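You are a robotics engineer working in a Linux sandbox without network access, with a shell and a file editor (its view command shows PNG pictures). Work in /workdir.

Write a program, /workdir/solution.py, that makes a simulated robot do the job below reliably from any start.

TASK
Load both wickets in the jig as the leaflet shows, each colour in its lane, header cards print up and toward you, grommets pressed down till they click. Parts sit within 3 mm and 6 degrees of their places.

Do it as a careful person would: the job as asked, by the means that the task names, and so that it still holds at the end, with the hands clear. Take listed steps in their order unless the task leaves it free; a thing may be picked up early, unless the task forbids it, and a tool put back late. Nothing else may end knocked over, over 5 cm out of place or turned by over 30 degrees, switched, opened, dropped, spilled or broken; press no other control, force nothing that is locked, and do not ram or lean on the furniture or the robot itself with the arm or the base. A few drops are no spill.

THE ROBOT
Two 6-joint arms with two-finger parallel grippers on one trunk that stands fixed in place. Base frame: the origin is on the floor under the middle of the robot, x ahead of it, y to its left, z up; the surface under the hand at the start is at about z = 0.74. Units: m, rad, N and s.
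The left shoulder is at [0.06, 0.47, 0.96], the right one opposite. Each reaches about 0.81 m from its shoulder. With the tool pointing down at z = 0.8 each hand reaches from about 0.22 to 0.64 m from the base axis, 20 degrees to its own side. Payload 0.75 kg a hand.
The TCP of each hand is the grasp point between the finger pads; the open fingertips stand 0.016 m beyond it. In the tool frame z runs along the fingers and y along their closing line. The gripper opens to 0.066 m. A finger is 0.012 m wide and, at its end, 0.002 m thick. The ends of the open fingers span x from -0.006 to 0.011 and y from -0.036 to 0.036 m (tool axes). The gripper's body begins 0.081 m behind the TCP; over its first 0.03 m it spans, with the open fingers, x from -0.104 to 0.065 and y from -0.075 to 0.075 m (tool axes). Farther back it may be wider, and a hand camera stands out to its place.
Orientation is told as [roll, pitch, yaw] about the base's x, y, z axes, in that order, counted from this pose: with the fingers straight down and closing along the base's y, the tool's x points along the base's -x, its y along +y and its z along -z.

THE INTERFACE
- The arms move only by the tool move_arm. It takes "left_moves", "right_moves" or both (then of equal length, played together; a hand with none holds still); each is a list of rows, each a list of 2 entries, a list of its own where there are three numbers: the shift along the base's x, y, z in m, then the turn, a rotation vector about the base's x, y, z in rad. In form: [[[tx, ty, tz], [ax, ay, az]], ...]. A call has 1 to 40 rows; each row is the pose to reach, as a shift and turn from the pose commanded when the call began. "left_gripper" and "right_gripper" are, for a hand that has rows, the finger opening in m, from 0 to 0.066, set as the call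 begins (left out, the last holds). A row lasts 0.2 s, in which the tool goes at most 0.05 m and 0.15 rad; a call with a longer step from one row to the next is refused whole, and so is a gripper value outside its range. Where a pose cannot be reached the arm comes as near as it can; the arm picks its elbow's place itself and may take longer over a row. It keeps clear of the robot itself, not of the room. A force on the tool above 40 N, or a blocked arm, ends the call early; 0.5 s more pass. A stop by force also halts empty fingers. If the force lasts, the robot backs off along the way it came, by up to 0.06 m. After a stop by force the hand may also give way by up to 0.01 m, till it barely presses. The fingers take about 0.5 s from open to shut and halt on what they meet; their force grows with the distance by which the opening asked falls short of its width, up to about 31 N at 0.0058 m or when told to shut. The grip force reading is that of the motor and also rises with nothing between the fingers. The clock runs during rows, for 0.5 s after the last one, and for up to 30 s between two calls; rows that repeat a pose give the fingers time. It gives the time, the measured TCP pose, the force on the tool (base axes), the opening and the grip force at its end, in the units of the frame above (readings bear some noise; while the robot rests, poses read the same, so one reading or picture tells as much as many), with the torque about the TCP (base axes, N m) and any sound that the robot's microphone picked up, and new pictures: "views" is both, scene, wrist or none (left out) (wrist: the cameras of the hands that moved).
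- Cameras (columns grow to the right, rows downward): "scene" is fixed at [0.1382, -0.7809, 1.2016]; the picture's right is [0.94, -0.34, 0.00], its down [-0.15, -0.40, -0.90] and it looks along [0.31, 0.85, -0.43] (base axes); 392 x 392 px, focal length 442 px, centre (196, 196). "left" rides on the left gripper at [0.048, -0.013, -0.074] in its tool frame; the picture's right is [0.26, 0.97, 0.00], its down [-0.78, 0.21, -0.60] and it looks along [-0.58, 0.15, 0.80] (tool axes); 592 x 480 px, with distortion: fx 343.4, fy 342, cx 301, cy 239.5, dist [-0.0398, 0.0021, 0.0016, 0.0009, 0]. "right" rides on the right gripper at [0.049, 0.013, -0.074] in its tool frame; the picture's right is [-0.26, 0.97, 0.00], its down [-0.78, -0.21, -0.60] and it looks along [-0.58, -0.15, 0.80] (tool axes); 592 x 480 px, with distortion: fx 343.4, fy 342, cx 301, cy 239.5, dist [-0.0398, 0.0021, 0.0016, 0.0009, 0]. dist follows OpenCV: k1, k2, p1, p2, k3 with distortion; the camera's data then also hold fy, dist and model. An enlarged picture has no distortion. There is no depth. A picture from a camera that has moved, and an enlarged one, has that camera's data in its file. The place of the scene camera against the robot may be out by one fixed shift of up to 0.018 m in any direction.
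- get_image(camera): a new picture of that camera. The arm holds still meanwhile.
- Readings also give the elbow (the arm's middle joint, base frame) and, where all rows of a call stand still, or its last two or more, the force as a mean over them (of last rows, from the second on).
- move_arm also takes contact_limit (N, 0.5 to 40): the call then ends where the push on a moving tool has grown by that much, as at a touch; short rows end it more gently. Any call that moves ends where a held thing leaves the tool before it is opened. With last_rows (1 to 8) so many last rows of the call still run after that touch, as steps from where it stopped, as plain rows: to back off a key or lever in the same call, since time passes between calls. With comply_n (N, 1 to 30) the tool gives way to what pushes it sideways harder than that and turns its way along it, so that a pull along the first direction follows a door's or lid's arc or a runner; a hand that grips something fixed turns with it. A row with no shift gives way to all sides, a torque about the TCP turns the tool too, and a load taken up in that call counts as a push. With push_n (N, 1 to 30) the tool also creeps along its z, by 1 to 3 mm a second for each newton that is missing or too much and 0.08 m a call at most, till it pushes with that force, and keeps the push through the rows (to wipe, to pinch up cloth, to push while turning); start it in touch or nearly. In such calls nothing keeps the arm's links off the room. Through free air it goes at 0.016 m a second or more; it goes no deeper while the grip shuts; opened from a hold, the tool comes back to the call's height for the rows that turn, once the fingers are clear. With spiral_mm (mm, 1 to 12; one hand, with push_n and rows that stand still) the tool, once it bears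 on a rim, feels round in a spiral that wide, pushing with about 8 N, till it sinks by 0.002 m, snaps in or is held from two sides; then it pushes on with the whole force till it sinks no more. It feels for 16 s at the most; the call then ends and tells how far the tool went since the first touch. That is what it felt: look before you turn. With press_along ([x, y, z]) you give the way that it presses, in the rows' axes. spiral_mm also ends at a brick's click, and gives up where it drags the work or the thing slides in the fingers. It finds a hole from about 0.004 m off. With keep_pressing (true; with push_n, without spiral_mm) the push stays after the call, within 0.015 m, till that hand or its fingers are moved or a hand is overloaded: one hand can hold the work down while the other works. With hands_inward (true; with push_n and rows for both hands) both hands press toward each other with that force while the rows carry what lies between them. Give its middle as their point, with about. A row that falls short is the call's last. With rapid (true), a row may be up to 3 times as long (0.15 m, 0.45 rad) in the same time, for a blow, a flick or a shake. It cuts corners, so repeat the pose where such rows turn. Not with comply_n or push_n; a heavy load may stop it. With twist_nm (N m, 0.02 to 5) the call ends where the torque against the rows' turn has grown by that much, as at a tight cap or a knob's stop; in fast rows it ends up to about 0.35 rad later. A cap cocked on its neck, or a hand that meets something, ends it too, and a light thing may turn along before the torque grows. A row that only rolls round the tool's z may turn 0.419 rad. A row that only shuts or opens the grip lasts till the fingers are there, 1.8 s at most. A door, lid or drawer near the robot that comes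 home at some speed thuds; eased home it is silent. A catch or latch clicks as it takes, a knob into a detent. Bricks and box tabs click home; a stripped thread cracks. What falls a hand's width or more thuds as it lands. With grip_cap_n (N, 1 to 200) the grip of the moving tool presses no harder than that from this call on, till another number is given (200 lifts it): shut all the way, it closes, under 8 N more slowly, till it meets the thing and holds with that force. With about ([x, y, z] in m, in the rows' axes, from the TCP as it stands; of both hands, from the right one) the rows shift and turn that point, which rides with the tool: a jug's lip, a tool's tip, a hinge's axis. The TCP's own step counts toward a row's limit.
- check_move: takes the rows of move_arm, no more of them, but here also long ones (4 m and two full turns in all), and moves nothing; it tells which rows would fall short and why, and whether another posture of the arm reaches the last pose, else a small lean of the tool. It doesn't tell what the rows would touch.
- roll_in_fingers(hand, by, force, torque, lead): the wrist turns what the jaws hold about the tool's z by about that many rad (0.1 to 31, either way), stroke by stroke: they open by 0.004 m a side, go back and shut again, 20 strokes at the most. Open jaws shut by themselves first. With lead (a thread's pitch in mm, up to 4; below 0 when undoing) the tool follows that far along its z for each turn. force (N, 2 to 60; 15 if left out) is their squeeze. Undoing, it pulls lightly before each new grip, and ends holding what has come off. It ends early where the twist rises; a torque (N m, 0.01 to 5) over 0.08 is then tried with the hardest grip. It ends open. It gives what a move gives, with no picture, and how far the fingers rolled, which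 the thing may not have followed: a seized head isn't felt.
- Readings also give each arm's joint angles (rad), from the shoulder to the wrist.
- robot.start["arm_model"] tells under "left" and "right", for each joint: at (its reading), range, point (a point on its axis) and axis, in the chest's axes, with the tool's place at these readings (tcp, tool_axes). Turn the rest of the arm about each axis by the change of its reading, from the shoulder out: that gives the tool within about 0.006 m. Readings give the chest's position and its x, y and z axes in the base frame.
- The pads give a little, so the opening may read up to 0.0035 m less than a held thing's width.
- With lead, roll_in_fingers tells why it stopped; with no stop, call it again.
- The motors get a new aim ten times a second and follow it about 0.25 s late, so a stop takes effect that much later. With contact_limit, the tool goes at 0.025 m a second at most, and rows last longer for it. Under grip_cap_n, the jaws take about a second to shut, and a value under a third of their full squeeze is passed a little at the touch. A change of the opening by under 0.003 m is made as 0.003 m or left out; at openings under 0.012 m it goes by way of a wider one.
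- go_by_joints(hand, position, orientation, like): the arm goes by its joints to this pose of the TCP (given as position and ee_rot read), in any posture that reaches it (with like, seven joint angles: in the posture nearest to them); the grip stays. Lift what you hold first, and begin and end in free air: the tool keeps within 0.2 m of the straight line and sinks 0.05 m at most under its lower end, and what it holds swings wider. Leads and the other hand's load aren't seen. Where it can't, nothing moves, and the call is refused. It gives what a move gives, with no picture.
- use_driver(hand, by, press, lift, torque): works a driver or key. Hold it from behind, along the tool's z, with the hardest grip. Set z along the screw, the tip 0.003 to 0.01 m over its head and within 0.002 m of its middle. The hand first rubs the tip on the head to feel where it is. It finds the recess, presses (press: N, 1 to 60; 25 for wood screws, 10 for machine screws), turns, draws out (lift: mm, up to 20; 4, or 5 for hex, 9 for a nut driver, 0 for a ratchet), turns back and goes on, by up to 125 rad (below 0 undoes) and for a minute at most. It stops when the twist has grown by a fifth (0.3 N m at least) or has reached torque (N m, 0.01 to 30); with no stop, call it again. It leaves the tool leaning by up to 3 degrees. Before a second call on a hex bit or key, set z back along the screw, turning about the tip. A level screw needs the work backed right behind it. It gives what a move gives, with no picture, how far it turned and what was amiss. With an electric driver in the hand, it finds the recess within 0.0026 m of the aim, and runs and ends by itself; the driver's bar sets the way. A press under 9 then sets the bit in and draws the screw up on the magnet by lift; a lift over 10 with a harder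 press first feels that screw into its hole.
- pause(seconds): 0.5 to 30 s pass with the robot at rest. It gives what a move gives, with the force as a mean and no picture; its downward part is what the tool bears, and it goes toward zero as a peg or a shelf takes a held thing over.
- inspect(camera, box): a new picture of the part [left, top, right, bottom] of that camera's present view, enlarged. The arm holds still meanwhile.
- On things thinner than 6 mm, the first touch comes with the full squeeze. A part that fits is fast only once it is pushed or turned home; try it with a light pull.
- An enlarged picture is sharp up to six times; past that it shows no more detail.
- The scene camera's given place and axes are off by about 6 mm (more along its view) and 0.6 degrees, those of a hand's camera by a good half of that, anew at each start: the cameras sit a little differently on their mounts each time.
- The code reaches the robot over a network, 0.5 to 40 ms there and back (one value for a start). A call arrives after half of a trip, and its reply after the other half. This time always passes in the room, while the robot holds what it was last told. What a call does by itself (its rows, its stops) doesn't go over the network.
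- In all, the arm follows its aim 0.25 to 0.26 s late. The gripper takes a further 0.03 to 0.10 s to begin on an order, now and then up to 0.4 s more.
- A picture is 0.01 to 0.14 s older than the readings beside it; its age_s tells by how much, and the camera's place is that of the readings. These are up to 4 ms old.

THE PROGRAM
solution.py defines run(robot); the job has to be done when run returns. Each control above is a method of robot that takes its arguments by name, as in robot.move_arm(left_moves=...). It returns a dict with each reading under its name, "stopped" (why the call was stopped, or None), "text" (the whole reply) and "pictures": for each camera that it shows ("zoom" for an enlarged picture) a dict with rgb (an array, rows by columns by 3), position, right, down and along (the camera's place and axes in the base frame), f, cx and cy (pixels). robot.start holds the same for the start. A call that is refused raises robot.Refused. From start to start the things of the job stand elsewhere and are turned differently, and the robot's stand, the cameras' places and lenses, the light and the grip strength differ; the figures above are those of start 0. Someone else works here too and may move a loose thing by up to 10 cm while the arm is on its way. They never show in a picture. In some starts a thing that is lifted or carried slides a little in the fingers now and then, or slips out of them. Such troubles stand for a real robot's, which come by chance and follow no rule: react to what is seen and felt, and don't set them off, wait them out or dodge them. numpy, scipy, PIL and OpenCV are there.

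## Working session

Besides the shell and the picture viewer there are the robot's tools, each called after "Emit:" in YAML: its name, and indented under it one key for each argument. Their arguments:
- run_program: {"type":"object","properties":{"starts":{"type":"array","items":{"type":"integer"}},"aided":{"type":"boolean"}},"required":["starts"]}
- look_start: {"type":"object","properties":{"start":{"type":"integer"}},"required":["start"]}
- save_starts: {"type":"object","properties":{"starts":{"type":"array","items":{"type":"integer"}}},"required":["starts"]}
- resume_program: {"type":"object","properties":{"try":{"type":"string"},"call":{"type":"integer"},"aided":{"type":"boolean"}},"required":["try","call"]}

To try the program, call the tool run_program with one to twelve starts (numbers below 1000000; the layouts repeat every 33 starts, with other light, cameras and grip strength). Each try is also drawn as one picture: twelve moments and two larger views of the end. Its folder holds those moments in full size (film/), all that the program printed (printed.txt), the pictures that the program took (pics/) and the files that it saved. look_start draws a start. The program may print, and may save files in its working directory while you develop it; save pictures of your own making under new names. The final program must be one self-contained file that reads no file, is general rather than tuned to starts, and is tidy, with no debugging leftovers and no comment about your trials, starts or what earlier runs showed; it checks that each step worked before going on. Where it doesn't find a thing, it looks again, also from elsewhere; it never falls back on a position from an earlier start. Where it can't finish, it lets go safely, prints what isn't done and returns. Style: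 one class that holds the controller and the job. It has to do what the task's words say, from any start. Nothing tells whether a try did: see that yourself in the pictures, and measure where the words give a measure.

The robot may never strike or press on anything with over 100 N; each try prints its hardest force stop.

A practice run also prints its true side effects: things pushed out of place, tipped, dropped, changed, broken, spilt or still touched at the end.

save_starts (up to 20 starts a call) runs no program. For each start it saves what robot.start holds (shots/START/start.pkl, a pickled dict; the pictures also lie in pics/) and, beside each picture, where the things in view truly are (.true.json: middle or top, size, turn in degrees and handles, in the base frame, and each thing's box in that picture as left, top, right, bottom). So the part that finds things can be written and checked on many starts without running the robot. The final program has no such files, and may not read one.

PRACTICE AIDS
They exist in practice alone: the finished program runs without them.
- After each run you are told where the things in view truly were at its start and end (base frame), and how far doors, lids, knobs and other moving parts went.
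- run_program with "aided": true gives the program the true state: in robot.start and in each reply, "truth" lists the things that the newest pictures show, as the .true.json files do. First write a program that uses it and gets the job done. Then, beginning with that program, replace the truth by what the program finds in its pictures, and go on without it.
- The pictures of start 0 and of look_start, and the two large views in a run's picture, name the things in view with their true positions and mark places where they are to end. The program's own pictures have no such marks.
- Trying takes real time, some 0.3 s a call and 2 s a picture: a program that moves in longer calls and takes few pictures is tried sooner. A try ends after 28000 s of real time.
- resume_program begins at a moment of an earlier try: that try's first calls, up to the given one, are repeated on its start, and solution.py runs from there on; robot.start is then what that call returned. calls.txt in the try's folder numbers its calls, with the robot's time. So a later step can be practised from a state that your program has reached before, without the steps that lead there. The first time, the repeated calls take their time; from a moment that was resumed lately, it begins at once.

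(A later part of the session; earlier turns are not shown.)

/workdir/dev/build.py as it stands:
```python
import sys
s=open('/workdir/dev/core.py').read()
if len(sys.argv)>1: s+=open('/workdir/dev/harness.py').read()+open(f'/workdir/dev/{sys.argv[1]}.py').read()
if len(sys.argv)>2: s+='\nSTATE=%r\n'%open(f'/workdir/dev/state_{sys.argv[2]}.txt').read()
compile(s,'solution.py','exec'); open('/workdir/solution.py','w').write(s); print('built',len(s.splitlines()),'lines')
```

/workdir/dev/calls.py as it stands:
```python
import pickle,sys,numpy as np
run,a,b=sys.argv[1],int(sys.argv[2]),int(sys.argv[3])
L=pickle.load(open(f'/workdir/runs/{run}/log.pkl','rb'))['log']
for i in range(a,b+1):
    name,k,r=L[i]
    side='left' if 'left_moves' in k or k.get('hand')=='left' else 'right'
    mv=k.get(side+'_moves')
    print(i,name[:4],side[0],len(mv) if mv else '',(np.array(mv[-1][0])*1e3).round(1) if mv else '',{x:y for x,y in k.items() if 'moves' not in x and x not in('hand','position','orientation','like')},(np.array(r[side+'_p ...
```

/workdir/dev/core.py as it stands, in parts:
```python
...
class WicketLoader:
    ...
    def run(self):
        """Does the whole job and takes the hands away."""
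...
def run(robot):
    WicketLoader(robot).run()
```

Emit:
run_program:
  starts: [0,10,11,12,13,14,15,16,17,18,19,20]
  aided: true

```text
start 0: the program ran to its end; ended at 1240 s after 853 calls; force stops 0; side effects: none; picture: runs/035_start0/film.png
truly, at the start (base frame, m): wire wicket middle [0.467, 0.214, 0.786], turned -106.0 degrees; backing card middle [0.345, 0.386, 0.756], turned -107.0 degrees; blue bag wad middle [0.319, 0.13, 0.747], turned -88.0 degrees; blue bag wad middle [0.308, 0.257, 0.747], turned -81.0 degrees; header card middle [0.49, 0.341, 0.756], turned -107.0 degrees; wire wicket middle [0.487, -0.211, 0.786], turned -81.0 degrees; backing card middle [0.368, -0.337, 0.756], turned -86.0 degrees; pink bag wad middle [0.329, -0.143, 0.747], turned -98.0 degrees; pink bag wad middle [0.322, -0.247, 0.747], turned -83.0 degrees; header card middle [0.52, -0.326, 0.756], turned -86.0 degrees; rubber grommet middle [0.522, 0.185, 0.746], turned -3.0 degrees; rubber grommet middle [0.652, -0.222, 0.746], turned -171.0 degrees; rubber grommet middle [0.498, -0.15, 0.746], turned 122.0 degrees; wire holder middle [0.487, -0.211, 0.753], turned -81.0 degrees; card rest middle [0.415, -0.334, 0.747], turned -86.0 degrees; wire holder middle [0.467, 0.214, 0.753], turned -106.0 degrees
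truly, at the end (base frame, m): wire wicket middle [0.48, 0.052, 0.786], turned -90.0 degrees; backing card middle [0.403, 0.052, 0.768], turned -90.0 degrees; blue bag wad middle [0.403, 0.052, 0.791], turned -90.0 degrees; blue bag wad middle [0.403, 0.052, 0.777], turned -90.0 degrees; header card middle [0.475, 0.052, 0.8], turned -90.0 degrees; wire wicket middle [0.48, -0.052, 0.786], turned -90.0 degrees; backing card middle [0.402, -0.053, 0.768], turned -90.0 degrees; pink bag wad middle [0.403, -0.052, 0.791], turned -90.0 degrees; pink bag wad middle [0.402, -0.052, 0.777], turned -90.0 degrees; header card middle [0.475, -0.052, 0.8], turned -90.0 degrees; rubber grommet middle [0.48, 0.036, 0.808], turned -22.0 degrees; rubber grommet middle [0.48, 0.068, 0.808], turned 152.0 degrees; rubber grommet middle [0.48, -0.068, 0.808], turned -160.0 degrees; rubber grommet middle [0.48, -0.036, 0.808], turned 100.0 degrees; card rest middle [0.389, 0.372, 0.747], turned -107.0 degrees; card rest middle [0.415, -0.334, 0.747], turned -86.0 degrees
real 746 s ["Trouble: the grommet isn't where it was", 'Done: both wickets are loaded.']

start 10: the program ran to its end; ended at 1329 s after 903 calls; force stops 0; side effects: none; picture: runs/035_start10/film.png
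truly, at the start (base frame, m): wire wicket middle [0.54, 0.253, 0.786], turned -59.0 degrees; backing card middle [0.406, 0.412, 0.756], turned -89.0 degrees; blue bag wad middle [0.345, 0.206, 0.747], turned -104.0 degrees; blue bag wad middle [0.362, 0.309, 0.747], turned -93.0 degrees; header card middle [0.558, 0.414, 0.756], turned -89.0 degrees; wire wicket middle [0.578, -0.119, 0.786], turned -98.0 degrees; backing card middle [0.388, -0.341, 0.756], turned -86.0 degrees; pink bag wad middle [0.358, -0.131, 0.747], turned -89.0 degrees; pink bag wad middle [0.401, -0.215, 0.747], turned -87.0 degrees; header card middle [0.539, -0.33, 0.756], turned -86.0 degrees; rubber grommet middle [0.552, 0.47, 0.746], turned -49.0 degrees; rubber grommet middle [0.632, -0.301, 0.746], turned 47.0 degrees; card rest middle [0.435, -0.337, 0.747], turned -86.0 degrees; wire holder middle [0.54, 0.253, 0.753], turned -59.0 degrees; wire holder middle [0.578, -0.119, 0.753], turned -98.0 degrees; card rest middle [0.453, 0.413, 0.747], turned -89.0 degrees
truly, at the end (base frame, m): wire wicket middle [0.53, 0.102, 0.786], turned -90.0 degrees; backing card middle [0.452, 0.103, 0.768], turned -90.0 degrees; blue bag wad middle [0.452, 0.102, 0.777], turned -90.0 degrees; blue bag wad middle [0.453, 0.102, 0.791], turned -90.0 degrees; header card middle [0.524, 0.102, 0.8], turned -90.0 degrees; wire wicket middle [0.53, -0.002, 0.786], turned -90.0 degrees; pink bag wad middle [0.453, -0.003, 0.777], turned -90.0 degrees; pink bag wad middle [0.453, -0.003, 0.791], turned -90.0 degrees; header card middle [0.525, -0.002, 0.8], turned -90.0 degrees; rubber grommet middle [0.53, 0.086, 0.808], turned -85.0 degrees; rubber grommet middle [0.53, 0.118, 0.808], turned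 -75.0 degrees; rubber grommet middle [0.53, 0.014, 0.808], turned -92.0 degrees; rubber grommet middle [0.53, -0.018, 0.808], turned 80.0 degrees; card rest middle [0.453, 0.413, 0.747], turned -89.0 degrees; card rest middle [0.435, -0.337, 0.747], turned -86.0 degrees
real 785 s ['Done: both wickets are loaded.']

start 11: the program ran to its end; ended at 1410 s after 941 calls; force stops 0; side effects: none; picture: runs/035_start11/film.png
truly, at the start (base frame, m): wire wicket middle [0.59, 0.179, 0.786], turned -78.0 degrees; backing card middle [0.449, 0.428, 0.756], turned -81.0 degrees; blue bag wad middle [0.337, 0.224, 0.747], turned 96.0 degrees; blue bag wad middle [0.332, 0.319, 0.747], turned -89.0 degrees; header card middle [0.599, 0.453, 0.756], turned -81.0 degrees; backing card middle [0.348, -0.295, 0.756], turned -90.0 degrees; pink bag wad middle [0.363, -0.129, 0.747], turned -92.0 degrees; pink bag wad middle [0.374, -0.217, 0.747], turned -90.0 degrees; header card middle [0.5, -0.295, 0.756], turned -90.0 degrees; rubber grommet middle [0.551, 0.293, 0.746], turned 46.0 degrees; rubber grommet middle [0.621, 0.027, 0.746], turned 169.0 degrees; rubber grommet middle [0.482, -0.357, 0.746], turned -115.0 degrees; card rest middle [0.395, -0.295, 0.747], turned -90.0 degrees; wire holder middle [0.597, -0.051, 0.753], turned -106.0 degrees; wire holder middle [0.59, 0.179, 0.753], turned -78.0 degrees
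truly, at the end (base frame, m): wire wicket middle [0.48, 0.102, 0.786], turned -90.0 degrees; backing card middle [0.403, 0.103, 0.768], turned -90.0 degrees; blue bag wad middle [0.402, 0.102, 0.791], turned -90.0 degrees; blue bag wad middle [0.402, 0.102, 0.777], turned -90.0 degrees; header card middle [0.474, 0.102, 0.8], turned -90.0 degrees; wire wicket middle [0.48, -0.002, 0.786], turned -90.0 degrees; pink bag wad middle [0.403, -0.002, 0.777], turned -90.0 degrees; pink bag wad middle [0.403, -0.002, 0.791], turned -90.0 degrees; header card middle [0.475, -0.002, 0.8], turned -90.0 degrees; rubber grommet middle [0.48, 0.118, 0.808], turned 25.0 degrees; rubber grommet middle [0.48, 0.086, 0.808], turned 151.0 degrees; rubber grommet middle [0.48, -0.018, 0.808], turned -97.0 degrees; rubber grommet middle [0.48, 0.014, 0.808], turned -102.0 degrees; card rest middle [0.495, 0.435, 0.747], turned -81.0 degrees; card rest middle [0.395, -0.295, 0.747], turned -90.0 degrees
real 857 s ["Trouble: the grommet doesn't show in the fingers", "Trouble: the grommet isn't where it was", 'Done: both wickets are loaded.']

start 12: the program ran to its end; ended at 1396 s after 978 calls; force stops 0; side effects: none; picture: runs/035_start12/film.png
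truly, at the start (base frame, m): wire wicket middle [0.568, 0.196, 0.786], turned -123.0 degrees; backing card middle [0.463, 0.36, 0.756], turned -86.0 degrees; blue bag wad middle [0.378, 0.155, 0.747], turned -106.0 degrees; blue bag wad middle [0.422, 0.255, 0.747], turned -89.0 degrees; header card middle [0.615, 0.372, 0.756], turned -86.0 degrees; wire wicket middle [0.614, -0.189, 0.786], turned -92.0 degrees; backing card middle [0.398, -0.345, 0.756], turned -90.0 degrees; pink bag wad middle [0.402, -0.151, 0.747], turned -106.0 degrees; pink bag wad middle [0.418, -0.264, 0.747], turned -92.0 degrees; header card middle [0.55, -0.345, 0.756], turned -90.0 degrees; rubber grommet middle [0.46, 0.434, 0.746], turned 30.0 degrees; rubber grommet middle [0.544, -0.42, 0.746], turned -136.0 degrees; rubber grommet middle [0.599, -0.12, 0.746], turned -176.0 degrees; card rest middle [0.445, -0.345, 0.747], turned -90.0 degrees; wire holder middle [0.568, 0.196, 0.753], turned -123.0 degrees; wire holder middle [0.614, -0.189, 0.753], turned -92.0 degrees
truly, at the end (base frame, m): wire wicket middle [0.53, 0.052, 0.786], turned -90.0 degrees; backing card middle [0.453, 0.05, 0.768], turned -89.0 degrees; blue bag wad middle [0.453, 0.051, 0.777], turned -89.0 degrees; blue bag wad middle [0.452, 0.05, 0.791], turned -88.0 degrees; header card middle [0.524, 0.052, 0.8], turned -88.0 degrees; backing card middle [0.453, -0.051, 0.768], turned -90.0 degrees; pink bag wad middle [0.453, -0.051, 0.777], turned -90.0 degrees; pink bag wad middle [0.453, -0.051, 0.791], turned -91.0 degrees; header card middle [0.525, -0.052, 0.8], turned -91.0 degrees; rubber grommet middle [0.53, 0.068, 0.809], turned -57.0 degrees; rubber grommet middle [0.53, 0.036, 0.809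], turned -95.0 degrees; rubber grommet middle [0.53, -0.068, 0.808], turned -110.0 degrees; card rest middle [0.445, -0.345, 0.747], turned -90.0 degrees; card rest middle [0.51, 0.364, 0.747], turned -86.0 degrees
real 852 s ["Trouble: the grommet isn't where it was", 'Done: both wickets are loaded.']

start 13: the program ran to its end; ended at 1459 s after 997 calls; force stops 0; side effects: none; picture: runs/035_start13/film.png
truly, at the start (base frame, m): wire wicket middle [0.515, 0.308, 0.786], turned -118.0 degrees; backing card middle [0.342, 0.484, 0.756], turned -93.0 degrees; blue bag wad middle [0.329, 0.304, 0.747], turned -92.0 degrees; blue bag wad middle [0.341, 0.4, 0.747], turned -91.0 degrees; header card middle [0.494, 0.475, 0.756], turned -93.0 degrees; backing card middle [0.348, -0.195, 0.756], turned -90.0 degrees; pink bag wad middle [0.38, -0.017, 0.747], turned 84.0 degrees; pink bag wad middle [0.368, -0.112, 0.747], turned -93.0 degrees; header card middle [0.5, -0.195, 0.756], turned -90.0 degrees; rubber grommet middle [0.469, 0.372, 0.746], turned -70.0 degrees; rubber grommet middle [0.344, 0.557, 0.746], turned 165.0 degrees; rubber grommet middle [0.349, -0.27, 0.746], turned 139.0 degrees; rubber grommet middle [0.489, -0.083, 0.746], turned 141.0 degrees; card rest middle [0.395, -0.195, 0.747], turned -90.0 degrees; wire holder middle [0.515, 0.308, 0.753], turned -118.0 degrees; wire holder middle [0.557, 0.067, 0.753], turned -71.0 degrees
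truly, at the end (base frame, m): wire wicket middle [0.48, 0.202, 0.786], turned -90.0 degrees; backing card middle [0.402, 0.202, 0.768], turned -90.0 degrees; blue bag wad middle [0.402, 0.203, 0.777], turned -90.0 degrees; blue bag wad middle [0.402, 0.202, 0.791], turned -90.0 degrees; header card middle [0.474, 0.202, 0.8], turned -90.0 degrees; wire wicket middle [0.48, 0.098, 0.786], turned -91.0 degrees; backing card middle [0.402, 0.098, 0.768], turned -90.0 degrees; pink bag wad middle [0.403, 0.097, 0.777], turned -89.0 degrees; pink bag wad middle [0.403, 0.097, 0.791], turned -89.0 degrees; header card middle [0.475, 0.098, 0.8], turned -89.0 degrees; rubber grommet middle [0.48, 0.186, 0.808], turned -100.0 degrees; rubber grommet middle [0.48, 0.218, 0.808], turned 81.0 degrees; rubber grommet middle [0.48, 0.082, 0.808], turned -90.0 degrees; rubber grommet middle [0.48, 0.114, 0.808], turned -160.0 degrees; card rest middle [0.389, 0.482, 0.747], turned -93.0 degrees; wire holder middle [0.513, 0.309, 0.753], turned -118.0 degrees
real 860 s ['Done: both wickets are loaded.']

start 14: the program ran to its end; ended at 1479 s after 1057 calls; force stops 0; side effects: none; picture: runs/035_start14/film.png
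truly, at the start (base frame, m): wire wicket middle [0.579, 0.366, 0.786], turned -99.0 degrees; backing card middle [0.406, 0.481, 0.756], turned -99.0 degrees; blue bag wad middle [0.403, 0.305, 0.747], turned -91.0 degrees; blue bag wad middle [0.38, 0.386, 0.747], turned -85.0 degrees; header card middle [0.556, 0.458, 0.756], turned -99.0 degrees; wire wicket middle [0.56, 0.009, 0.786], turned -96.0 degrees; backing card middle [0.452, -0.184, 0.756], turned -86.0 degrees; pink bag wad middle [0.415, -0.012, 0.747], turned -97.0 degrees; pink bag wad middle [0.414, -0.098, 0.747], turned -89.0 degrees; header card middle [0.604, -0.174, 0.756], turned -86.0 degrees; rubber grommet middle [0.525, 0.312, 0.746], turned 92.0 degrees; rubber grommet middle [0.289, -0.128, 0.746], turned 59.0 degrees; rubber grommet middle [0.619, 0.05, 0.746], turned 1.0 degrees; wire holder middle [0.56, 0.009, 0.753], turned -96.0 degrees; wire holder middle [0.579, 0.366, 0.753], turned -99.0 degrees; card rest middle [0.452, 0.474, 0.747], turned -99.0 degrees
truly, at the end (base frame, m): wire wicket middle [0.53, 0.202, 0.786], turned -90.0 degrees; backing card middle [0.452, 0.201, 0.768], turned -90.0 degrees; blue bag wad middle [0.453, 0.202, 0.777], turned -90.0 degrees; blue bag wad middle [0.453, 0.202, 0.791], turned -90.0 degrees; header card middle [0.525, 0.202, 0.8], turned -90.0 degrees; wire wicket middle [0.53, 0.098, 0.786], turned -90.0 degrees; backing card middle [0.452, 0.098, 0.768], turned -90.0 degrees; pink bag wad middle [0.453, 0.098, 0.777], turned -90.0 degrees; pink bag wad middle [0.452, 0.098, 0.791], turned -90.0 degrees; header card middle [0.524, 0.098, 0.8], turned -90.0 degrees; rubber grommet middle [0.53, 0.114, 0.808], turned 77.0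 degrees; rubber grommet middle [0.53, 0.186, 0.808], turned -74.0 degrees; rubber grommet middle [0.53, 0.082, 0.808], turned 84.0 degrees; card rest middle [0.452, 0.474, 0.747], turned -99.0 degrees; wire holder middle [0.58, 0.366, 0.753], turned -99.0 degrees
real 877 s ['Done: both wickets are loaded.']

start 15: the program ran to its end; ended at 1411 s after 957 calls; force stops 0; side effects: none; picture: runs/035_start15/film.png
truly, at the start (base frame, m): wire wicket middle [0.54, 0.186, 0.786], turned -61.0 degrees; backing card middle [0.344, 0.397, 0.756], turned -99.0 degrees; blue bag wad middle [0.344, 0.152, 0.747], turned -106.0 degrees; blue bag wad middle [0.351, 0.263, 0.747], turned -84.0 degrees; header card middle [0.494, 0.373, 0.756], turned -99.0 degrees; wire wicket middle [0.507, -0.226, 0.786], turned -78.0 degrees; backing card middle [0.48, -0.351, 0.756], turned -97.0 degrees; pink bag wad middle [0.313, -0.164, 0.747], turned -96.0 degrees; pink bag wad middle [0.365, -0.261, 0.747], turned -88.0 degrees; header card middle [0.631, -0.369, 0.756], turned -97.0 degrees; rubber grommet middle [0.547, 0.114, 0.746], turned -31.0 degrees; rubber grommet middle [0.703, 0.316, 0.746], turned 68.0 degrees; rubber grommet middle [0.621, -0.096, 0.746], turned -30.0 degrees; rubber grommet middle [0.576, -0.18, 0.746], turned -38.0 degrees; wire holder middle [0.507, -0.226, 0.753], turned -78.0 degrees; wire holder middle [0.54, 0.186, 0.753], turned -61.0 degrees
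truly, at the end (base frame, m): wire wicket middle [0.48, 0.052, 0.786], turned -90.0 degrees; backing card middle [0.402, 0.053, 0.768], turned -90.0 degrees; blue bag wad middle [0.402, 0.052, 0.791], turned -90.0 degrees; blue bag wad middle [0.403, 0.053, 0.777], turned -90.0 degrees; header card middle [0.474, 0.052, 0.8], turned -90.0 degrees; wire wicket middle [0.48, -0.051, 0.786], turned -90.0 degrees; backing card middle [0.402, -0.052, 0.768], turned -90.0 degrees; pink bag wad middle [0.403, -0.052, 0.777], turned -90.0 degrees; pink bag wad middle [0.403, -0.052, 0.791], turned -90.0 degrees; header card middle [0.474, -0.052, 0.8], turned -90.0 degrees; rubber grommet middle [0.48, 0.036, 0.808], turned -25.0 degrees; rubber grommet middle [0.48, 0.068, 0.808], turned 32.0 degrees; rubber grommet middle [0.48, -0.067, 0.808], turned -24.0 degrees; card rest middle [0.39, 0.39, 0.747], turned -99.0 degrees; card rest middle [0.527, -0.357, 0.747], turned -97.0 degrees; wire holder middle [0.506, -0.227, 0.753], turned -78.0 degrees
real 835 s ['Trouble: the left arm was stopped: stopped in row 20 (left hand): the ', 'Trouble: the left arm was stopped: stopped in row 7 (left hand): the h', 'Done: both wickets are loaded.']

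start 16: the program ran to its end; ended at 1369 s after 933 calls; force stops 0; side effects: none; picture: runs/035_start16/film.png
truly, at the start (base frame, m): wire wicket middle [0.484, 0.156, 0.786], turned -61.0 degrees; backing card middle [0.524, 0.347, 0.756], turned -92.0 degrees; blue bag wad middle [0.371, 0.202, 0.747], turned -12.0 degrees; blue bag wad middle [0.549, 0.459, 0.747], turned 102.0 degrees; header card middle [0.676, 0.342, 0.756], turned -92.0 degrees; wire wicket middle [0.634, -0.117, 0.786], turned -115.0 degrees; backing card middle [0.386, -0.351, 0.756], turned -88.0 degrees; pink bag wad middle [0.35, -0.169, 0.747], turned -99.0 degrees; pink bag wad middle [0.399, -0.268, 0.747], turned -92.0 degrees; header card middle [0.538, -0.346, 0.756], turned -88.0 degrees; rubber grommet middle [0.626, -0.022, 0.746], turned 160.0 degrees; rubber grommet middle [0.645, 0.118, 0.746], turned -171.0 degrees; rubber grommet middle [0.6, -0.295, 0.746], turned -13.0 degrees; rubber grommet middle [0.431, -0.435, 0.746], turned -143.0 degrees; wire holder middle [0.484, 0.156, 0.753], turned -61.0 degrees; card rest middle [0.433, -0.349, 0.747], turned -88.0 degrees
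truly, at the end (base frame, m): wire wicket middle [0.53, 0.052, 0.786], turned -90.0 degrees; blue bag wad middle [0.453, 0.053, 0.777], turned -90.0 degrees; blue bag wad middle [0.453, 0.053, 0.791], turned -90.0 degrees; header card middle [0.525, 0.052, 0.8], turned -90.0 degrees; pink bag wad middle [0.453, -0.051, 0.777], turned -90.0 degrees; pink bag wad middle [0.453, -0.052, 0.791], turned -90.0 degrees; header card middle [0.525, -0.052, 0.8], turned -90.0 degrees; rubber grommet middle [0.53, 0.068, 0.808], turned -27.0 degrees; rubber grommet middle [0.53, 0.036, 0.808], turned 158.0 degrees; card rest middle [0.433, -0.349, 0.747], turned -88.0 degrees; card rest middle [0.571, 0.346, 0.747], turned -92.0 degrees
real 813 s ['Done: both wickets are loaded.']

start 17: the program ran to its end; ended at 1364 s after 939 calls; force stops 0; side effects: none; picture: runs/035_start17/film.png
truly, at the start (base frame, m): wire wicket middle [0.536, 0.25, 0.786], turned -83.0 degrees; backing card middle [0.403, 0.479, 0.756], turned -96.0 degrees; blue bag wad middle [0.343, 0.281, 0.747], turned -93.0 degrees; blue bag wad middle [0.295, 0.368, 0.747], turned -94.0 degrees; header card middle [0.554, 0.462, 0.756], turned -96.0 degrees; backing card middle [0.354, -0.244, 0.756], turned -87.0 degrees; pink bag wad middle [0.369, -0.062, 0.747], turned -90.0 degrees; pink bag wad middle [0.31, -0.142, 0.747], turned -94.0 degrees; header card middle [0.506, -0.235, 0.756], turned -87.0 degrees; rubber grommet middle [0.571, 0.361, 0.746], turned -152.0 degrees; rubber grommet middle [0.318, -0.361, 0.746], turned -103.0 degrees; rubber grommet middle [0.631, -0.098, 0.746], turned -146.0 degrees; card rest middle [0.401, -0.241, 0.747], turned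 -87.0 degrees; wire holder middle [0.536, 0.25, 0.753], turned -83.0 degrees; wire holder middle [0.561, -0.023, 0.753], turned -122.0 degrees
truly, at the end (base frame, m): wire wicket middle [0.48, 0.152, 0.786], turned -89.0 degrees; backing card middle [0.402, 0.152, 0.768], turned -90.0 degrees; blue bag wad middle [0.403, 0.152, 0.777], turned -90.0 degrees; blue bag wad middle [0.402, 0.152, 0.791], turned -90.0 degrees; header card middle [0.474, 0.153, 0.8], turned -90.0 degrees; wire wicket middle [0.48, 0.048, 0.786], turned -89.0 degrees; backing card middle [0.402, 0.047, 0.768], turned -90.0 degrees; pink bag wad middle [0.402, 0.048, 0.777], turned -90.0 degrees; pink bag wad middle [0.402, 0.047, 0.791], turned -90.0 degrees; header card middle [0.474, 0.047, 0.8], turned -90.0 degrees; rubber grommet middle [0.48, 0.136, 0.809], turned -26.0 degrees; rubber grommet middle [0.48, 0.032, 0.808], turned 126.0 degrees; rubber grommet middle [0.48, 0.064, 0.808], turned -119.0 degrees; card rest middle [0.45, 0.474, 0.747], turned -96.0 degrees; card rest middle [0.401, -0.241, 0.747], turned -87.0 degrees
real 811 s ['Done: both wickets are loaded.']

start 18: the program ran to its end; ended at 1478 s after 975 calls; force stops 0; side effects: none; picture: runs/035_start18/film.png
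truly, at the start (base frame, m): wire wicket middle [0.589, 0.222, 0.786], turned -108.0 degrees; backing card middle [0.364, 0.446, 0.756], turned -91.0 degrees; blue bag wad middle [0.296, 0.274, 0.747], turned -92.0 degrees; blue bag wad middle [0.44, 0.352, 0.747], turned 89.0 degrees; header card middle [0.516, 0.445, 0.756], turned -91.0 degrees; wire wicket middle [0.552, -0.109, 0.786], turned -104.0 degrees; backing card middle [0.472, -0.27, 0.756], turned -85.0 degrees; pink bag wad middle [0.372, -0.063, 0.747], turned 101.0 degrees; pink bag wad middle [0.337, -0.169, 0.747], turned -87.0 degrees; header card middle [0.623, -0.256, 0.756], turned -85.0 degrees; rubber grommet middle [0.378, 0.506, 0.746], turned -157.0 degrees; rubber grommet middle [0.3, 0.549, 0.746], turned 88.0 degrees; rubber grommet middle [0.498, -0.197, 0.746], turned -26.0 degrees; wire holder middle [0.552, -0.109, 0.753], turned -104.0 degrees; card rest middle [0.518, -0.266, 0.747], turned -85.0 degrees
truly, at the end (base frame, m): wire wicket middle [0.48, 0.152, 0.786], turned -90.0 degrees; backing card middle [0.402, 0.152, 0.768], turned -90.0 degrees; blue bag wad middle [0.403, 0.152, 0.777], turned -90.0 degrees; blue bag wad middle [0.402, 0.153, 0.791], turned -90.0 degrees; header card middle [0.474, 0.153, 0.8], turned -90.0 degrees; wire wicket middle [0.48, 0.048, 0.786], turned -89.0 degrees; backing card middle [0.403, 0.049, 0.768], turned -90.0 degrees; pink bag wad middle [0.403, 0.048, 0.791], turned -90.0 degrees; pink bag wad middle [0.403, 0.048, 0.777], turned -90.0 degrees; header card middle [0.475, 0.048, 0.8], turned -89.0 degrees; rubber grommet middle [0.48, 0.136, 0.808], turned 164.0 degrees; rubber grommet middle [0.48, 0.064, 0.808], turned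 -44.0 degrees; rubber grommet middle [0.48, 0.032, 0.808], turned -157.0 degrees; card rest middle [0.411, 0.446, 0.747], turned -91.0 degrees; card rest middle [0.518, -0.266, 0.747], turned -85.0 degrees
real 865 s ['Trouble: the left arm was stopped: stopped in row 21 (left hand): the ', "Trouble: the blue isn't where it was", 'Done: both wickets are loaded.']

start 19: the program ran to its end; ended at 1483 s after 1014 calls; force stops 0; side effects: none; picture: runs/035_start19/film.png
truly, at the start (base frame, m): wire wicket middle [0.484, 0.152, 0.786], turned -110.0 degrees; backing card middle [0.314, 0.282, 0.756], turned -89.0 degrees; blue bag wad middle [0.337, 0.12, 0.747], turned 95.0 degrees; blue bag wad middle [0.338, 0.204, 0.747], turned -91.0 degrees; header card middle [0.466, 0.285, 0.756], turned -89.0 degrees; wire wicket middle [0.548, -0.256, 0.786], turned -93.0 degrees; backing card middle [0.409, -0.386, 0.756], turned -93.0 degrees; pink bag wad middle [0.36, -0.184, 0.747], turned -88.0 degrees; pink bag wad middle [0.32, -0.289, 0.747], turned -97.0 degrees; header card middle [0.56, -0.393, 0.756], turned -93.0 degrees; rubber grommet middle [0.323, 0.347, 0.746], turned -85.0 degrees; rubber grommet middle [0.519, 0.304, 0.746], turned -109.0 degrees; rubber grommet middle [0.426, -0.464, 0.746], turned 112.0 degrees; rubber grommet middle [0.593, -0.015, 0.746], turned 171.0 degrees; wire holder middle [0.484, 0.152, 0.753], turned -110.0 degrees; card rest middle [0.361, 0.283, 0.747], turned -89.0 degrees
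truly, at the end (base frame, m): wire wicket middle [0.48, 0.002, 0.786], turned -90.0 degrees; blue bag wad middle [0.402, 0.003, 0.791], turned -90.0 degrees; blue bag wad middle [0.402, 0.003, 0.777], turned -90.0 degrees; header card middle [0.474, 0.003, 0.8], turned -90.0 degrees; backing card middle [0.402, -0.102, 0.768], turned -90.0 degrees; pink bag wad middle [0.403, -0.102, 0.791], turned -90.0 degrees; pink bag wad middle [0.403, -0.102, 0.777], turned -90.0 degrees; header card middle [0.475, -0.102, 0.8], turned -90.0 degrees; rubber grommet middle [0.48, 0.018, 0.808], turned 48.0 degrees; rubber grommet middle [0.48, -0.014, 0.808], turned -179.0 degrees; card rest middle [0.456, -0.388, 0.747], turned -93.0 degrees; card rest middle [0.36, 0.283, 0.747], turned -89.0 degrees
real 911 s ['Done: both wickets are loaded.']

start 20: the program ran to its end; ended at 1315 s after 919 calls; force stops 0; side effects: none; picture: runs/035_start20/film.png
truly, at the start (base frame, m): wire wicket middle [0.562, 0.149, 0.786], turned -82.0 degrees; backing card middle [0.355, 0.308, 0.756], turned -96.0 degrees; blue bag wad middle [0.34, 0.11, 0.747], turned -93.0 degrees; blue bag wad middle [0.409, 0.212, 0.747], turned -86.0 degrees; header card middle [0.506, 0.293, 0.756], turned -96.0 degrees; wire wicket middle [0.502, -0.217, 0.786], turned -99.0 degrees; backing card middle [0.341, -0.409, 0.756], turned -101.0 degrees; pink bag wad middle [0.317, -0.223, 0.747], turned -88.0 degrees; pink bag wad middle [0.359, -0.309, 0.747], turned -83.0 degrees; header card middle [0.49, -0.439, 0.756], turned -101.0 degrees; rubber grommet middle [0.564, 0.046, 0.746], turned -78.0 degrees; rubber grommet middle [0.57, 0.009, 0.746], turned 111.0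 degrees; wire holder middle [0.502, -0.217, 0.753], turned -99.0 degrees; card rest middle [0.387, -0.418, 0.747], turned -101.0 degrees; wire holder middle [0.562, 0.149, 0.753], turned -82.0 degrees; card rest middle [0.402, 0.303, 0.747], turned -96.0 degrees
truly, at the end (base frame, m): wire wicket middle [0.48, 0.002, 0.786], turned -90.0 degrees; blue bag wad middle [0.403, 0.002, 0.777], turned -90.0 degrees; blue bag wad middle [0.403, 0.003, 0.791], turned -90.0 degrees; header card middle [0.475, 0.001, 0.8], turned -91.0 degrees; backing card middle [0.403, -0.102, 0.768], turned -90.0 degrees; pink bag wad middle [0.403, -0.102, 0.777], turned -90.0 degrees; pink bag wad middle [0.403, -0.102, 0.791], turned -90.0 degrees; header card middle [0.475, -0.102, 0.8], turned -90.0 degrees; rubber grommet middle [0.48, 0.018, 0.808], turned -43.0 degrees; rubber grommet middle [0.48, -0.014, 0.808], turned 156.0 degrees; card rest middle [0.387, -0.418, 0.747], turned -101.0 degrees; card rest middle [0.402, 0.303, 0.747], turned -96.0 degrees
real 769 s ['Done: both wickets are loaded.']
```

```bash
cd /workdir && python dev/judge.py 035 && grep -h PRINT runs/035_*/dev.txt | awk '{printf "%s/%s ", $3,$4}'; echo; for s in 0 11 12 15 18; do echo "== $s"; grep -B3 -A6 Trouble runs/035_start$s/dev.txt | cut -c1-140; done
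```

```text
035_start0 calls 854 worst 1.4 [] picks 15 threads 14 snaps 4 troubles 1 []
035_start10 calls 904 worst 1.4 [] picks 15 threads 15 snaps 4 troubles 0 []
035_start11 calls 942 worst 1.0 [] picks 16 threads 16 snaps 4 troubles 2 []
035_start12 calls 979 worst 2.2 ['blue[-1. -2.  0.] y2 t0'] picks 16 threads 15 snaps 4 troubles 1 []
035_start13 calls 998 worst 1.4 [] picks 18 threads 15 snaps 4 troubles 0 []
035_start14 calls 1058 worst 1.4 [] picks 18 threads 14 snaps 4 troubles 0 []
035_start15 calls 958 worst 1.4 [] picks 16 threads 14 snaps 4 troubles 2 []
035_start16 calls 934 worst 1.0 [] picks 16 threads 15 snaps 4 troubles 0 []
035_start17 calls 940 worst 1.4 [] picks 15 threads 15 snaps 4 troubles 0 []
035_start18 calls 976 worst 1.4 [] picks 18 threads 14 snaps 4 troubles 2 []
035_start19 calls 1015 worst 1.4 [] picks 16 threads 16 snaps 4 troubles 0 []
035_start20 calls 920 worst 1.0 [] picks 16 threads 14 snaps 4 troubles 0 []
0.127/1.00 0.137/1.00 0.099/1.00 0.093/1.00 0.102/1.00 0.092/1.00 0.136/1.00 0.104/1.00 0.105/1.00 0.058/1.00 0.109/1.00 0.062/1.00 0.091/1.00 0.074/1.00 0.114/1.00 0.115/1.00 0.134/1.00 0.091/1.00 0.100/1.00 0.165/1.00 0.093/1.00 0.081/1.00 0.107/1.00 0.068/1.00 0.074/1.00 0.117/1.00 0.071/1.00 0.086/1.00 0.134/1.00 0.112/1.00 0.116/1.00 
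== 0
  [612] thread x18 (-0.7 0.5 -7.2)
  [643] seated [0.5 0.1 0.5] s0.90 true[-0. -0. -1.] y242 t0 snap
[643] PICK grom l c0.9 y-30 l15 at(0,0,7)
Trouble: the grommet isn't where it was
  [652] best_fit grommet 4s #172 0.47 0.90 0.59 0.39 0.30 -> 0.90
  [658] best_fit grommet 2s #177 0.00 0.81 0.52 -> 0.81
  [658] FOUND grommet [ 43. 280.   7.] y88 t1 true[-1. -0. -1.] y82 t0
[658] PICK grom l c0.9 y-135 l15 at(0,0,7)
  [693] thread x15 (-1.3 0.5 -6.1)
  [724] seated [ 0.5 -0.4  0. ] s0.85 true[-1.  0. -0.] y68 t0 snap
== 11
  [681] seated [ 0.8 -0.5 -0.1] s0.89 true[-1.  1.  0.] y115 t0 snap
[681] PICK grom l c5.5 y-45 l40 at(0,0,6)
  [723] thread x24 (0.6 -0.4 -4.2)
Trouble: the grommet doesn't show in the fingers
[728] PICK AGAIN grommet
Trouble: the grommet isn't where it was
  [737] best_fit grommet 4s #187 0.17 0.70 0.86 0.53 0.57 0.67 -> 0.67
  [743] best_fit grommet 3s #193 0.27 0.52 0.46 0.47 
  [749] best_fit grommet 4s #197 0.15 0.82 0.60 0.53 0.69 -> 0.82
  [755] best_fit grommet 2s #202 0.24 0.77 0.46 -> 0.77
  [755] FOUND grommet [34. 36. 32.] y72 t0 true[-1.  1.  0.] y-43 t0
[755] PICK grom l c1.4 y-75 l10 at(0,0,7)
== 12
  [795] thread x11 (-1.0 0.1 -8.6)
  [827] seated [ 1.4 -0.9 -0.1] s0.67 true[-1.  1.  1.] y-5 t1 snap
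[827] PICK grom r c2.6 y30 l25 at(0,0,6)
Trouble: the grommet isn't where it was
  [837] best_fit grommet 4s #203 0.21 0.88 0.58 -> 0.88
  [843] best_fit grommet 2s #206 0.50 0.81 0.49 -> 0.81
  [843] FOUND grommet [   0. -164.    7.] y4 t1 true[-1.  1. -1.] y-87 t0
[843] PICK grom r c1.9 y45 l25 at(0,0,6)
  [872] thread x12 (-1.5 -0.8 -7.2)
  [907] seated [-0.2 -0.3  1.6] s0.76 true[ 0.  0. -2.] y-65 t0 snap
== 15
[179] PICK back l c1.0 y-0 l-5 at(-77,0,-2)
  [193] STOPPED stopped in row 20 (left hand): the held thing left the tool; the commanded pose is now the measured one
  [193] TEXT ['heard: thud']
Trouble: the left arm was stopped: stopped in row 20 (left hand): the held thing left the tool; the commanded pose is now the measured one
  [204] best_fit backing 6s #96 0.03 0.08 1.00 0.62 -> 1.00
  [210] best_fit backing 4s #100 0.02 0.04 1.00 0.71 -> 1.00
  [210] FOUND backing [-78. 131.  16.] y-0 t0 true[-1.  1.  0.] y0 t0
[210] SHOVE
  [225] shove [-107.9  134.1   17.9] [7.9, -3.5, 5.9]
  [226] shove [-115.6  132.5   18.2] [7.2, -2.9, 8.0]
--
  [249] shoved (9.9 19.2 -0.1|-0.1 0.1 0.3)
[249] PICK back l c1.1 y-0 l10 at(-77,0,-1)
  [264] STOPPED stopped in row 7 (left hand): the held thing left the tool; the commanded pose is now the measured one
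Trouble: the left arm was stopped: stopped in row 7 (left hand): the held thing left the tool; the commanded pose is now the measured one
  [275] best_fit backing 7s #112 0.07 0.06 0.92 0.80 -> 0.92
  [281] best_fit backing 4s #116 0.04 0.04 0.93 0.83 -> 0.93
  [281] FOUND backing [-104.  151.   16.] y-1 t1 true[-1.  0.  0.] y-1 t0
[281] PICK back l c1.3 y-0 l20 at(-77,0,-0)
  [314] thread x17 (-0.1 1.3 -7.1)
  [330] seated [-0.9  0.3 -1. ] s0.91 true[-0.  1.  1.] y0 t0 
== 18
[193] PICK back l c0.6 y-0 l-5 at(-77,0,-2)
  [208] STOPPED stopped in row 21 (left hand): the held thing left the tool; the commanded pose is now the measured one
  [208] TEXT ['heard: thud']
Trouble: the left arm was stopped: stopped in row 21 (left hand): the held thing left the tool; the commanded pose is now the measured one
  [219] best_fit backing 9s #84 0.06 0.04 0.83 0.61 0.56 0.63 0.87 0.47 -> 0.83
  [225] best_fit backing 5s #92 0.06 0.03 0.78 0.64 -> 0.78
  [225] FOUND backing [-101.   77.   28.] y-0 t1 true[ 0. -1.  0.] y0 t0
[225] PICK back l c0.9 y-0 l10 at(-77,0,-1)
  [265] thread x19 (0.4 0.3 -6.0)
  [282] seated [-0.1  0.  -0.8] s0.76 true[-1. -0.  1.] y0 t0 
--
  [319] thread x16 (-0.6 -1.2 -6.6)
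  [334] seated [ 0.1 -0.2 -1.6] s0.87 true[-1.  1.  2.] y0 t0 
[334] PICK blue l c0.8 y-0 l-15 at(-77,0,5)
Trouble: the blue isn't where it was
  [344] best_fit blue 6s #117 0.05 0.03 0.87 0.64 -> 0.87
  [350] best_fit blue 3s #121 0.28 0.14 1.00 0.84 -> 1.00
  [350] FOUND blue [-107.  137.    7.] y3 t1 true[-0.  0.  0.] y3 t0
[350] SHOVE
  [360] shove [-107.4  147.4   14.2] [2.3, -6.4, 7.7]
  [361] shove [-106.7  155.7   14.4] [2.8, -7.4, 8.5]
```

```bash
cd /workdir && grep -B1 "STOPPED" runs/03[2-5]_*/dev.txt | grep -v "^--" | cut -c1-125; python dev/calls.py 035_start15 187 194; python dev/calls.py 035_start15 258 265;  python dev/calls.py 035_start18 202 209
```

```text
runs/033_start4/dev.txt-[441] PICK back r c0.8 y-0 l-15 at(-77,0,-1)
runs/033_start4/dev.txt:  [465] STOPPED stopped in row 7 (right hand): the held thing left the tool; the commanded pose is no
runs/033_start5/dev.txt-[210] PICK back l c0.9 y-0 l-0 at(-77,0,-2)
runs/033_start5/dev.txt:  [229] STOPPED stopped in row 12 (left hand): the held thing left the tool; the commanded pose is no
runs/034_start10/dev.txt-[499] PICK wick l c6.9 y-0 l40 at(1,0,68)
runs/034_start10/dev.txt:  [514] STOPPED stopped in row 1 (left hand): the force on the tool passed its limit at 40 N (the re
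runs/034_start13/dev.txt-[171] PICK wick l c6.5 y-0 l45 at(1,0,69)
runs/034_start13/dev.txt:  [185] STOPPED stopped in row 1 (left hand): the force on the tool passed its limit at 40 N (the re
runs/034_start13/dev.txt-[422] PICK pink l c1.2 y-0 l-10 at(-77,0,5)
runs/034_start13/dev.txt:  [437] STOPPED stopped in row 7 (left hand): the held thing left the tool; the commanded pose is no
runs/034_start13/dev.txt-  [792] put_down (-130.6 196.8 45.3|-124.3 -51.1 -79.8)
runs/034_start13/dev.txt:  [793] STOPPED stopped in row 23 (left hand): the held thing left the tool; the commanded pose is n
runs/034_start2/dev.txt-[210] PICK back l c0.7 y-0 l-10 at(-77,0,-1)
runs/034_start2/dev.txt:  [227] STOPPED stopped in row 9 (left hand): the held thing left the tool; the commanded pose is now
runs/034_start2/dev.txt-[686] PICK AGAIN header
runs/034_start2/dev.txt:  [700] STOPPED stopped in row 8 (left hand): the held thing left the tool; the commanded pose is now
runs/035_start15/dev.txt-[179] PICK back l c1.0 y-0 l-5 at(-77,0,-2)
runs/035_start15/dev.txt:  [193] STOPPED stopped in row 20 (left hand): the held thing left the tool; the commanded pose is n
runs/035_start15/dev.txt-[249] PICK back l c1.1 y-0 l10 at(-77,0,-1)
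runs/035_start15/dev.txt:  [264] STOPPED stopped in row 7 (left hand): the held thing left the tool; the commanded pose is no
runs/035_start18/dev.txt-[193] PICK back l c0.6 y-0 l-5 at(-77,0,-2)
runs/035_start18/dev.txt:  [208] STOPPED stopped in row 21 (left hand): the held thing left the tool; the commanded pose is n
187 move l 6 [ 0.1  0.  -4.3] {} [349.4 398.  777.7] [-2.8, 0.4, 2.1] 65.3 0.0 
188 move l 6 [ 0.1  0.  -4.5] {} [350.  397.9 773. ] [-2.8, 0.4, 3.9] 65.3 0.1 
189 move l 6 [ 0.1  0.  -4.7] {} [350.1 397.9 768. ] [-1.3, -0.2, 2.4] 65.3 0.0 
190 move l 3 [0. 0. 0.] {'grip_cap_n': 12, 'left_gripper': 0.0} [351.2 398.1 767.7] [-0.8, 0.3, 1.7] 55.4 9.9 
191 move l 11 [ 4.6 -1.2 42.4] {} [351.7 398.1 802.4] [-0.8, -0.6, -4.6] 55.4 10.3 
192 move l 1 [0. 0. 0.] {'views': 'wrist'} [351.9 398.1 802.5] [-0.8, 0.4, -5.2] 55.4 9.9 
193 move l 24 [  22.5 -341.6   53.1] {} [390.8  85.1 895.2] [-5.1, 6.0, -1.2] 37.3 0.1 stopped in row 20 (left hand): the held thing left
194 go_b l   {} [390.4  85.6 894.7] [2.5, -3.0, 0.5] 25.4 0.0 
258 move l 2 [-0.1 -1.3  0. ] {} [380.4 158.7 777.6] [-1.2, 1.8, 2.0] 66.0 0.1 
259 move l 5 [ 0.3  0.2 -2.7] {} [380.5 158.6 774.8] [-2.6, 0.9, 1.7] 66.0 0.1 
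260 move l 2 [-0.1 -0.6  0. ] {} [380.5 158.6 774.7] [-1.0, 1.6, 1.7] 66.0 0.0 
261 move l 2 [-0.1 -0.6  0. ] {} [380.6 158.5 774.7] [-2.8, 2.5, 2.1] 66.0 0.0 
262 move l 6 [ 0.1 -0.  -4.9] {} [380.7 157.5 770.5] [0.0, 0.6, 1.8] 66.0 0.0 
263 move l 3 [0. 0. 0.] {'grip_cap_n': 12, 'left_gripper': 0.0} [382.1 156.5 770.6] [0.5, -0.2, 4.2] 55.4 9.8 
264 move l 10 [ 2.7 -3.8 47.4] {} [380.2 156.3 798.8] [0.2, -0.2, -0.1] 38.0 0.1 stopped in row 7 (left hand): the held thing left 
265 go_b l   {} [380.5 156.  798.8] [3.2, -3.6, -1.2] 27.1 0.2 
202 move l 5 [ 0.  -0.1 -3.1] {} [370.1 445.3 771.3] [-1.6, 0.0, 1.6] 65.5 0.0 
203 move l 6 [ 0.1 -0.1 -4.3] {} [370.7 445.2 768.5] [-0.3, 0.3, 2.1] 65.5 0.1 
204 move l 4 [ 0.  -0.  -1.5] {} [370.3 445.1 766.4] [-3.0, -0.3, 3.4] 65.5 0.1 
205 move l 3 [0. 0. 0.] {'grip_cap_n': 12, 'left_gripper': 0.0} [370.5 445.  766.3] [-2.0, -0.2, 2.6] 55.4 9.9 
206 move l 11 [ 4.8  0.4 42.9] {} [371.7 446.2 801.2] [0.4, -0.3, -4.3] 55.4 10.2 
207 move l 1 [0. 0. 0.] {'views': 'wrist'} [371.8 446.2 801.3] [0.0, 0.0, -4.1] 55.4 9.4 
208 move l 22 [  -1.3 -298.    55.4] {} [377.5 148.9 869.7] [0.6, -0.8, 2.9] 38.2 0.0 stopped in row 21 (left hand): the held thing left
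209 go_b l   {} [377.4 149.  869.4] [0.9, -0.8, -1.6] 29.2 0.0 
```

```bash
cd /workdir && cat > dev/e8.py <<'E'
VERBOSE = ()
class Enough(BaseException): pass
def experiment(job):
    job.verbose = False; old = job.recover; job.patience = 25
    r = np.random.default_rng(int(1e4 * abs(job.robot.start['left_position'][0])))
    job.drops = {int(r.integers(2, 4)): [r.uniform(.4, 1)], int(r.integers(4, 10)): [r.uniform(.4, 1)]}
    def recover():
        if sum('SHOVE' in x or x.startswith('Trouble') for x in LINES) > 16: raise Enough
        old()
    job.recover = recover
    with suppress(Enough): job.run()
    job.robot.get_image(camera='scene')
E
python dev/build.py e8
```

```text
built 1875 lines
```

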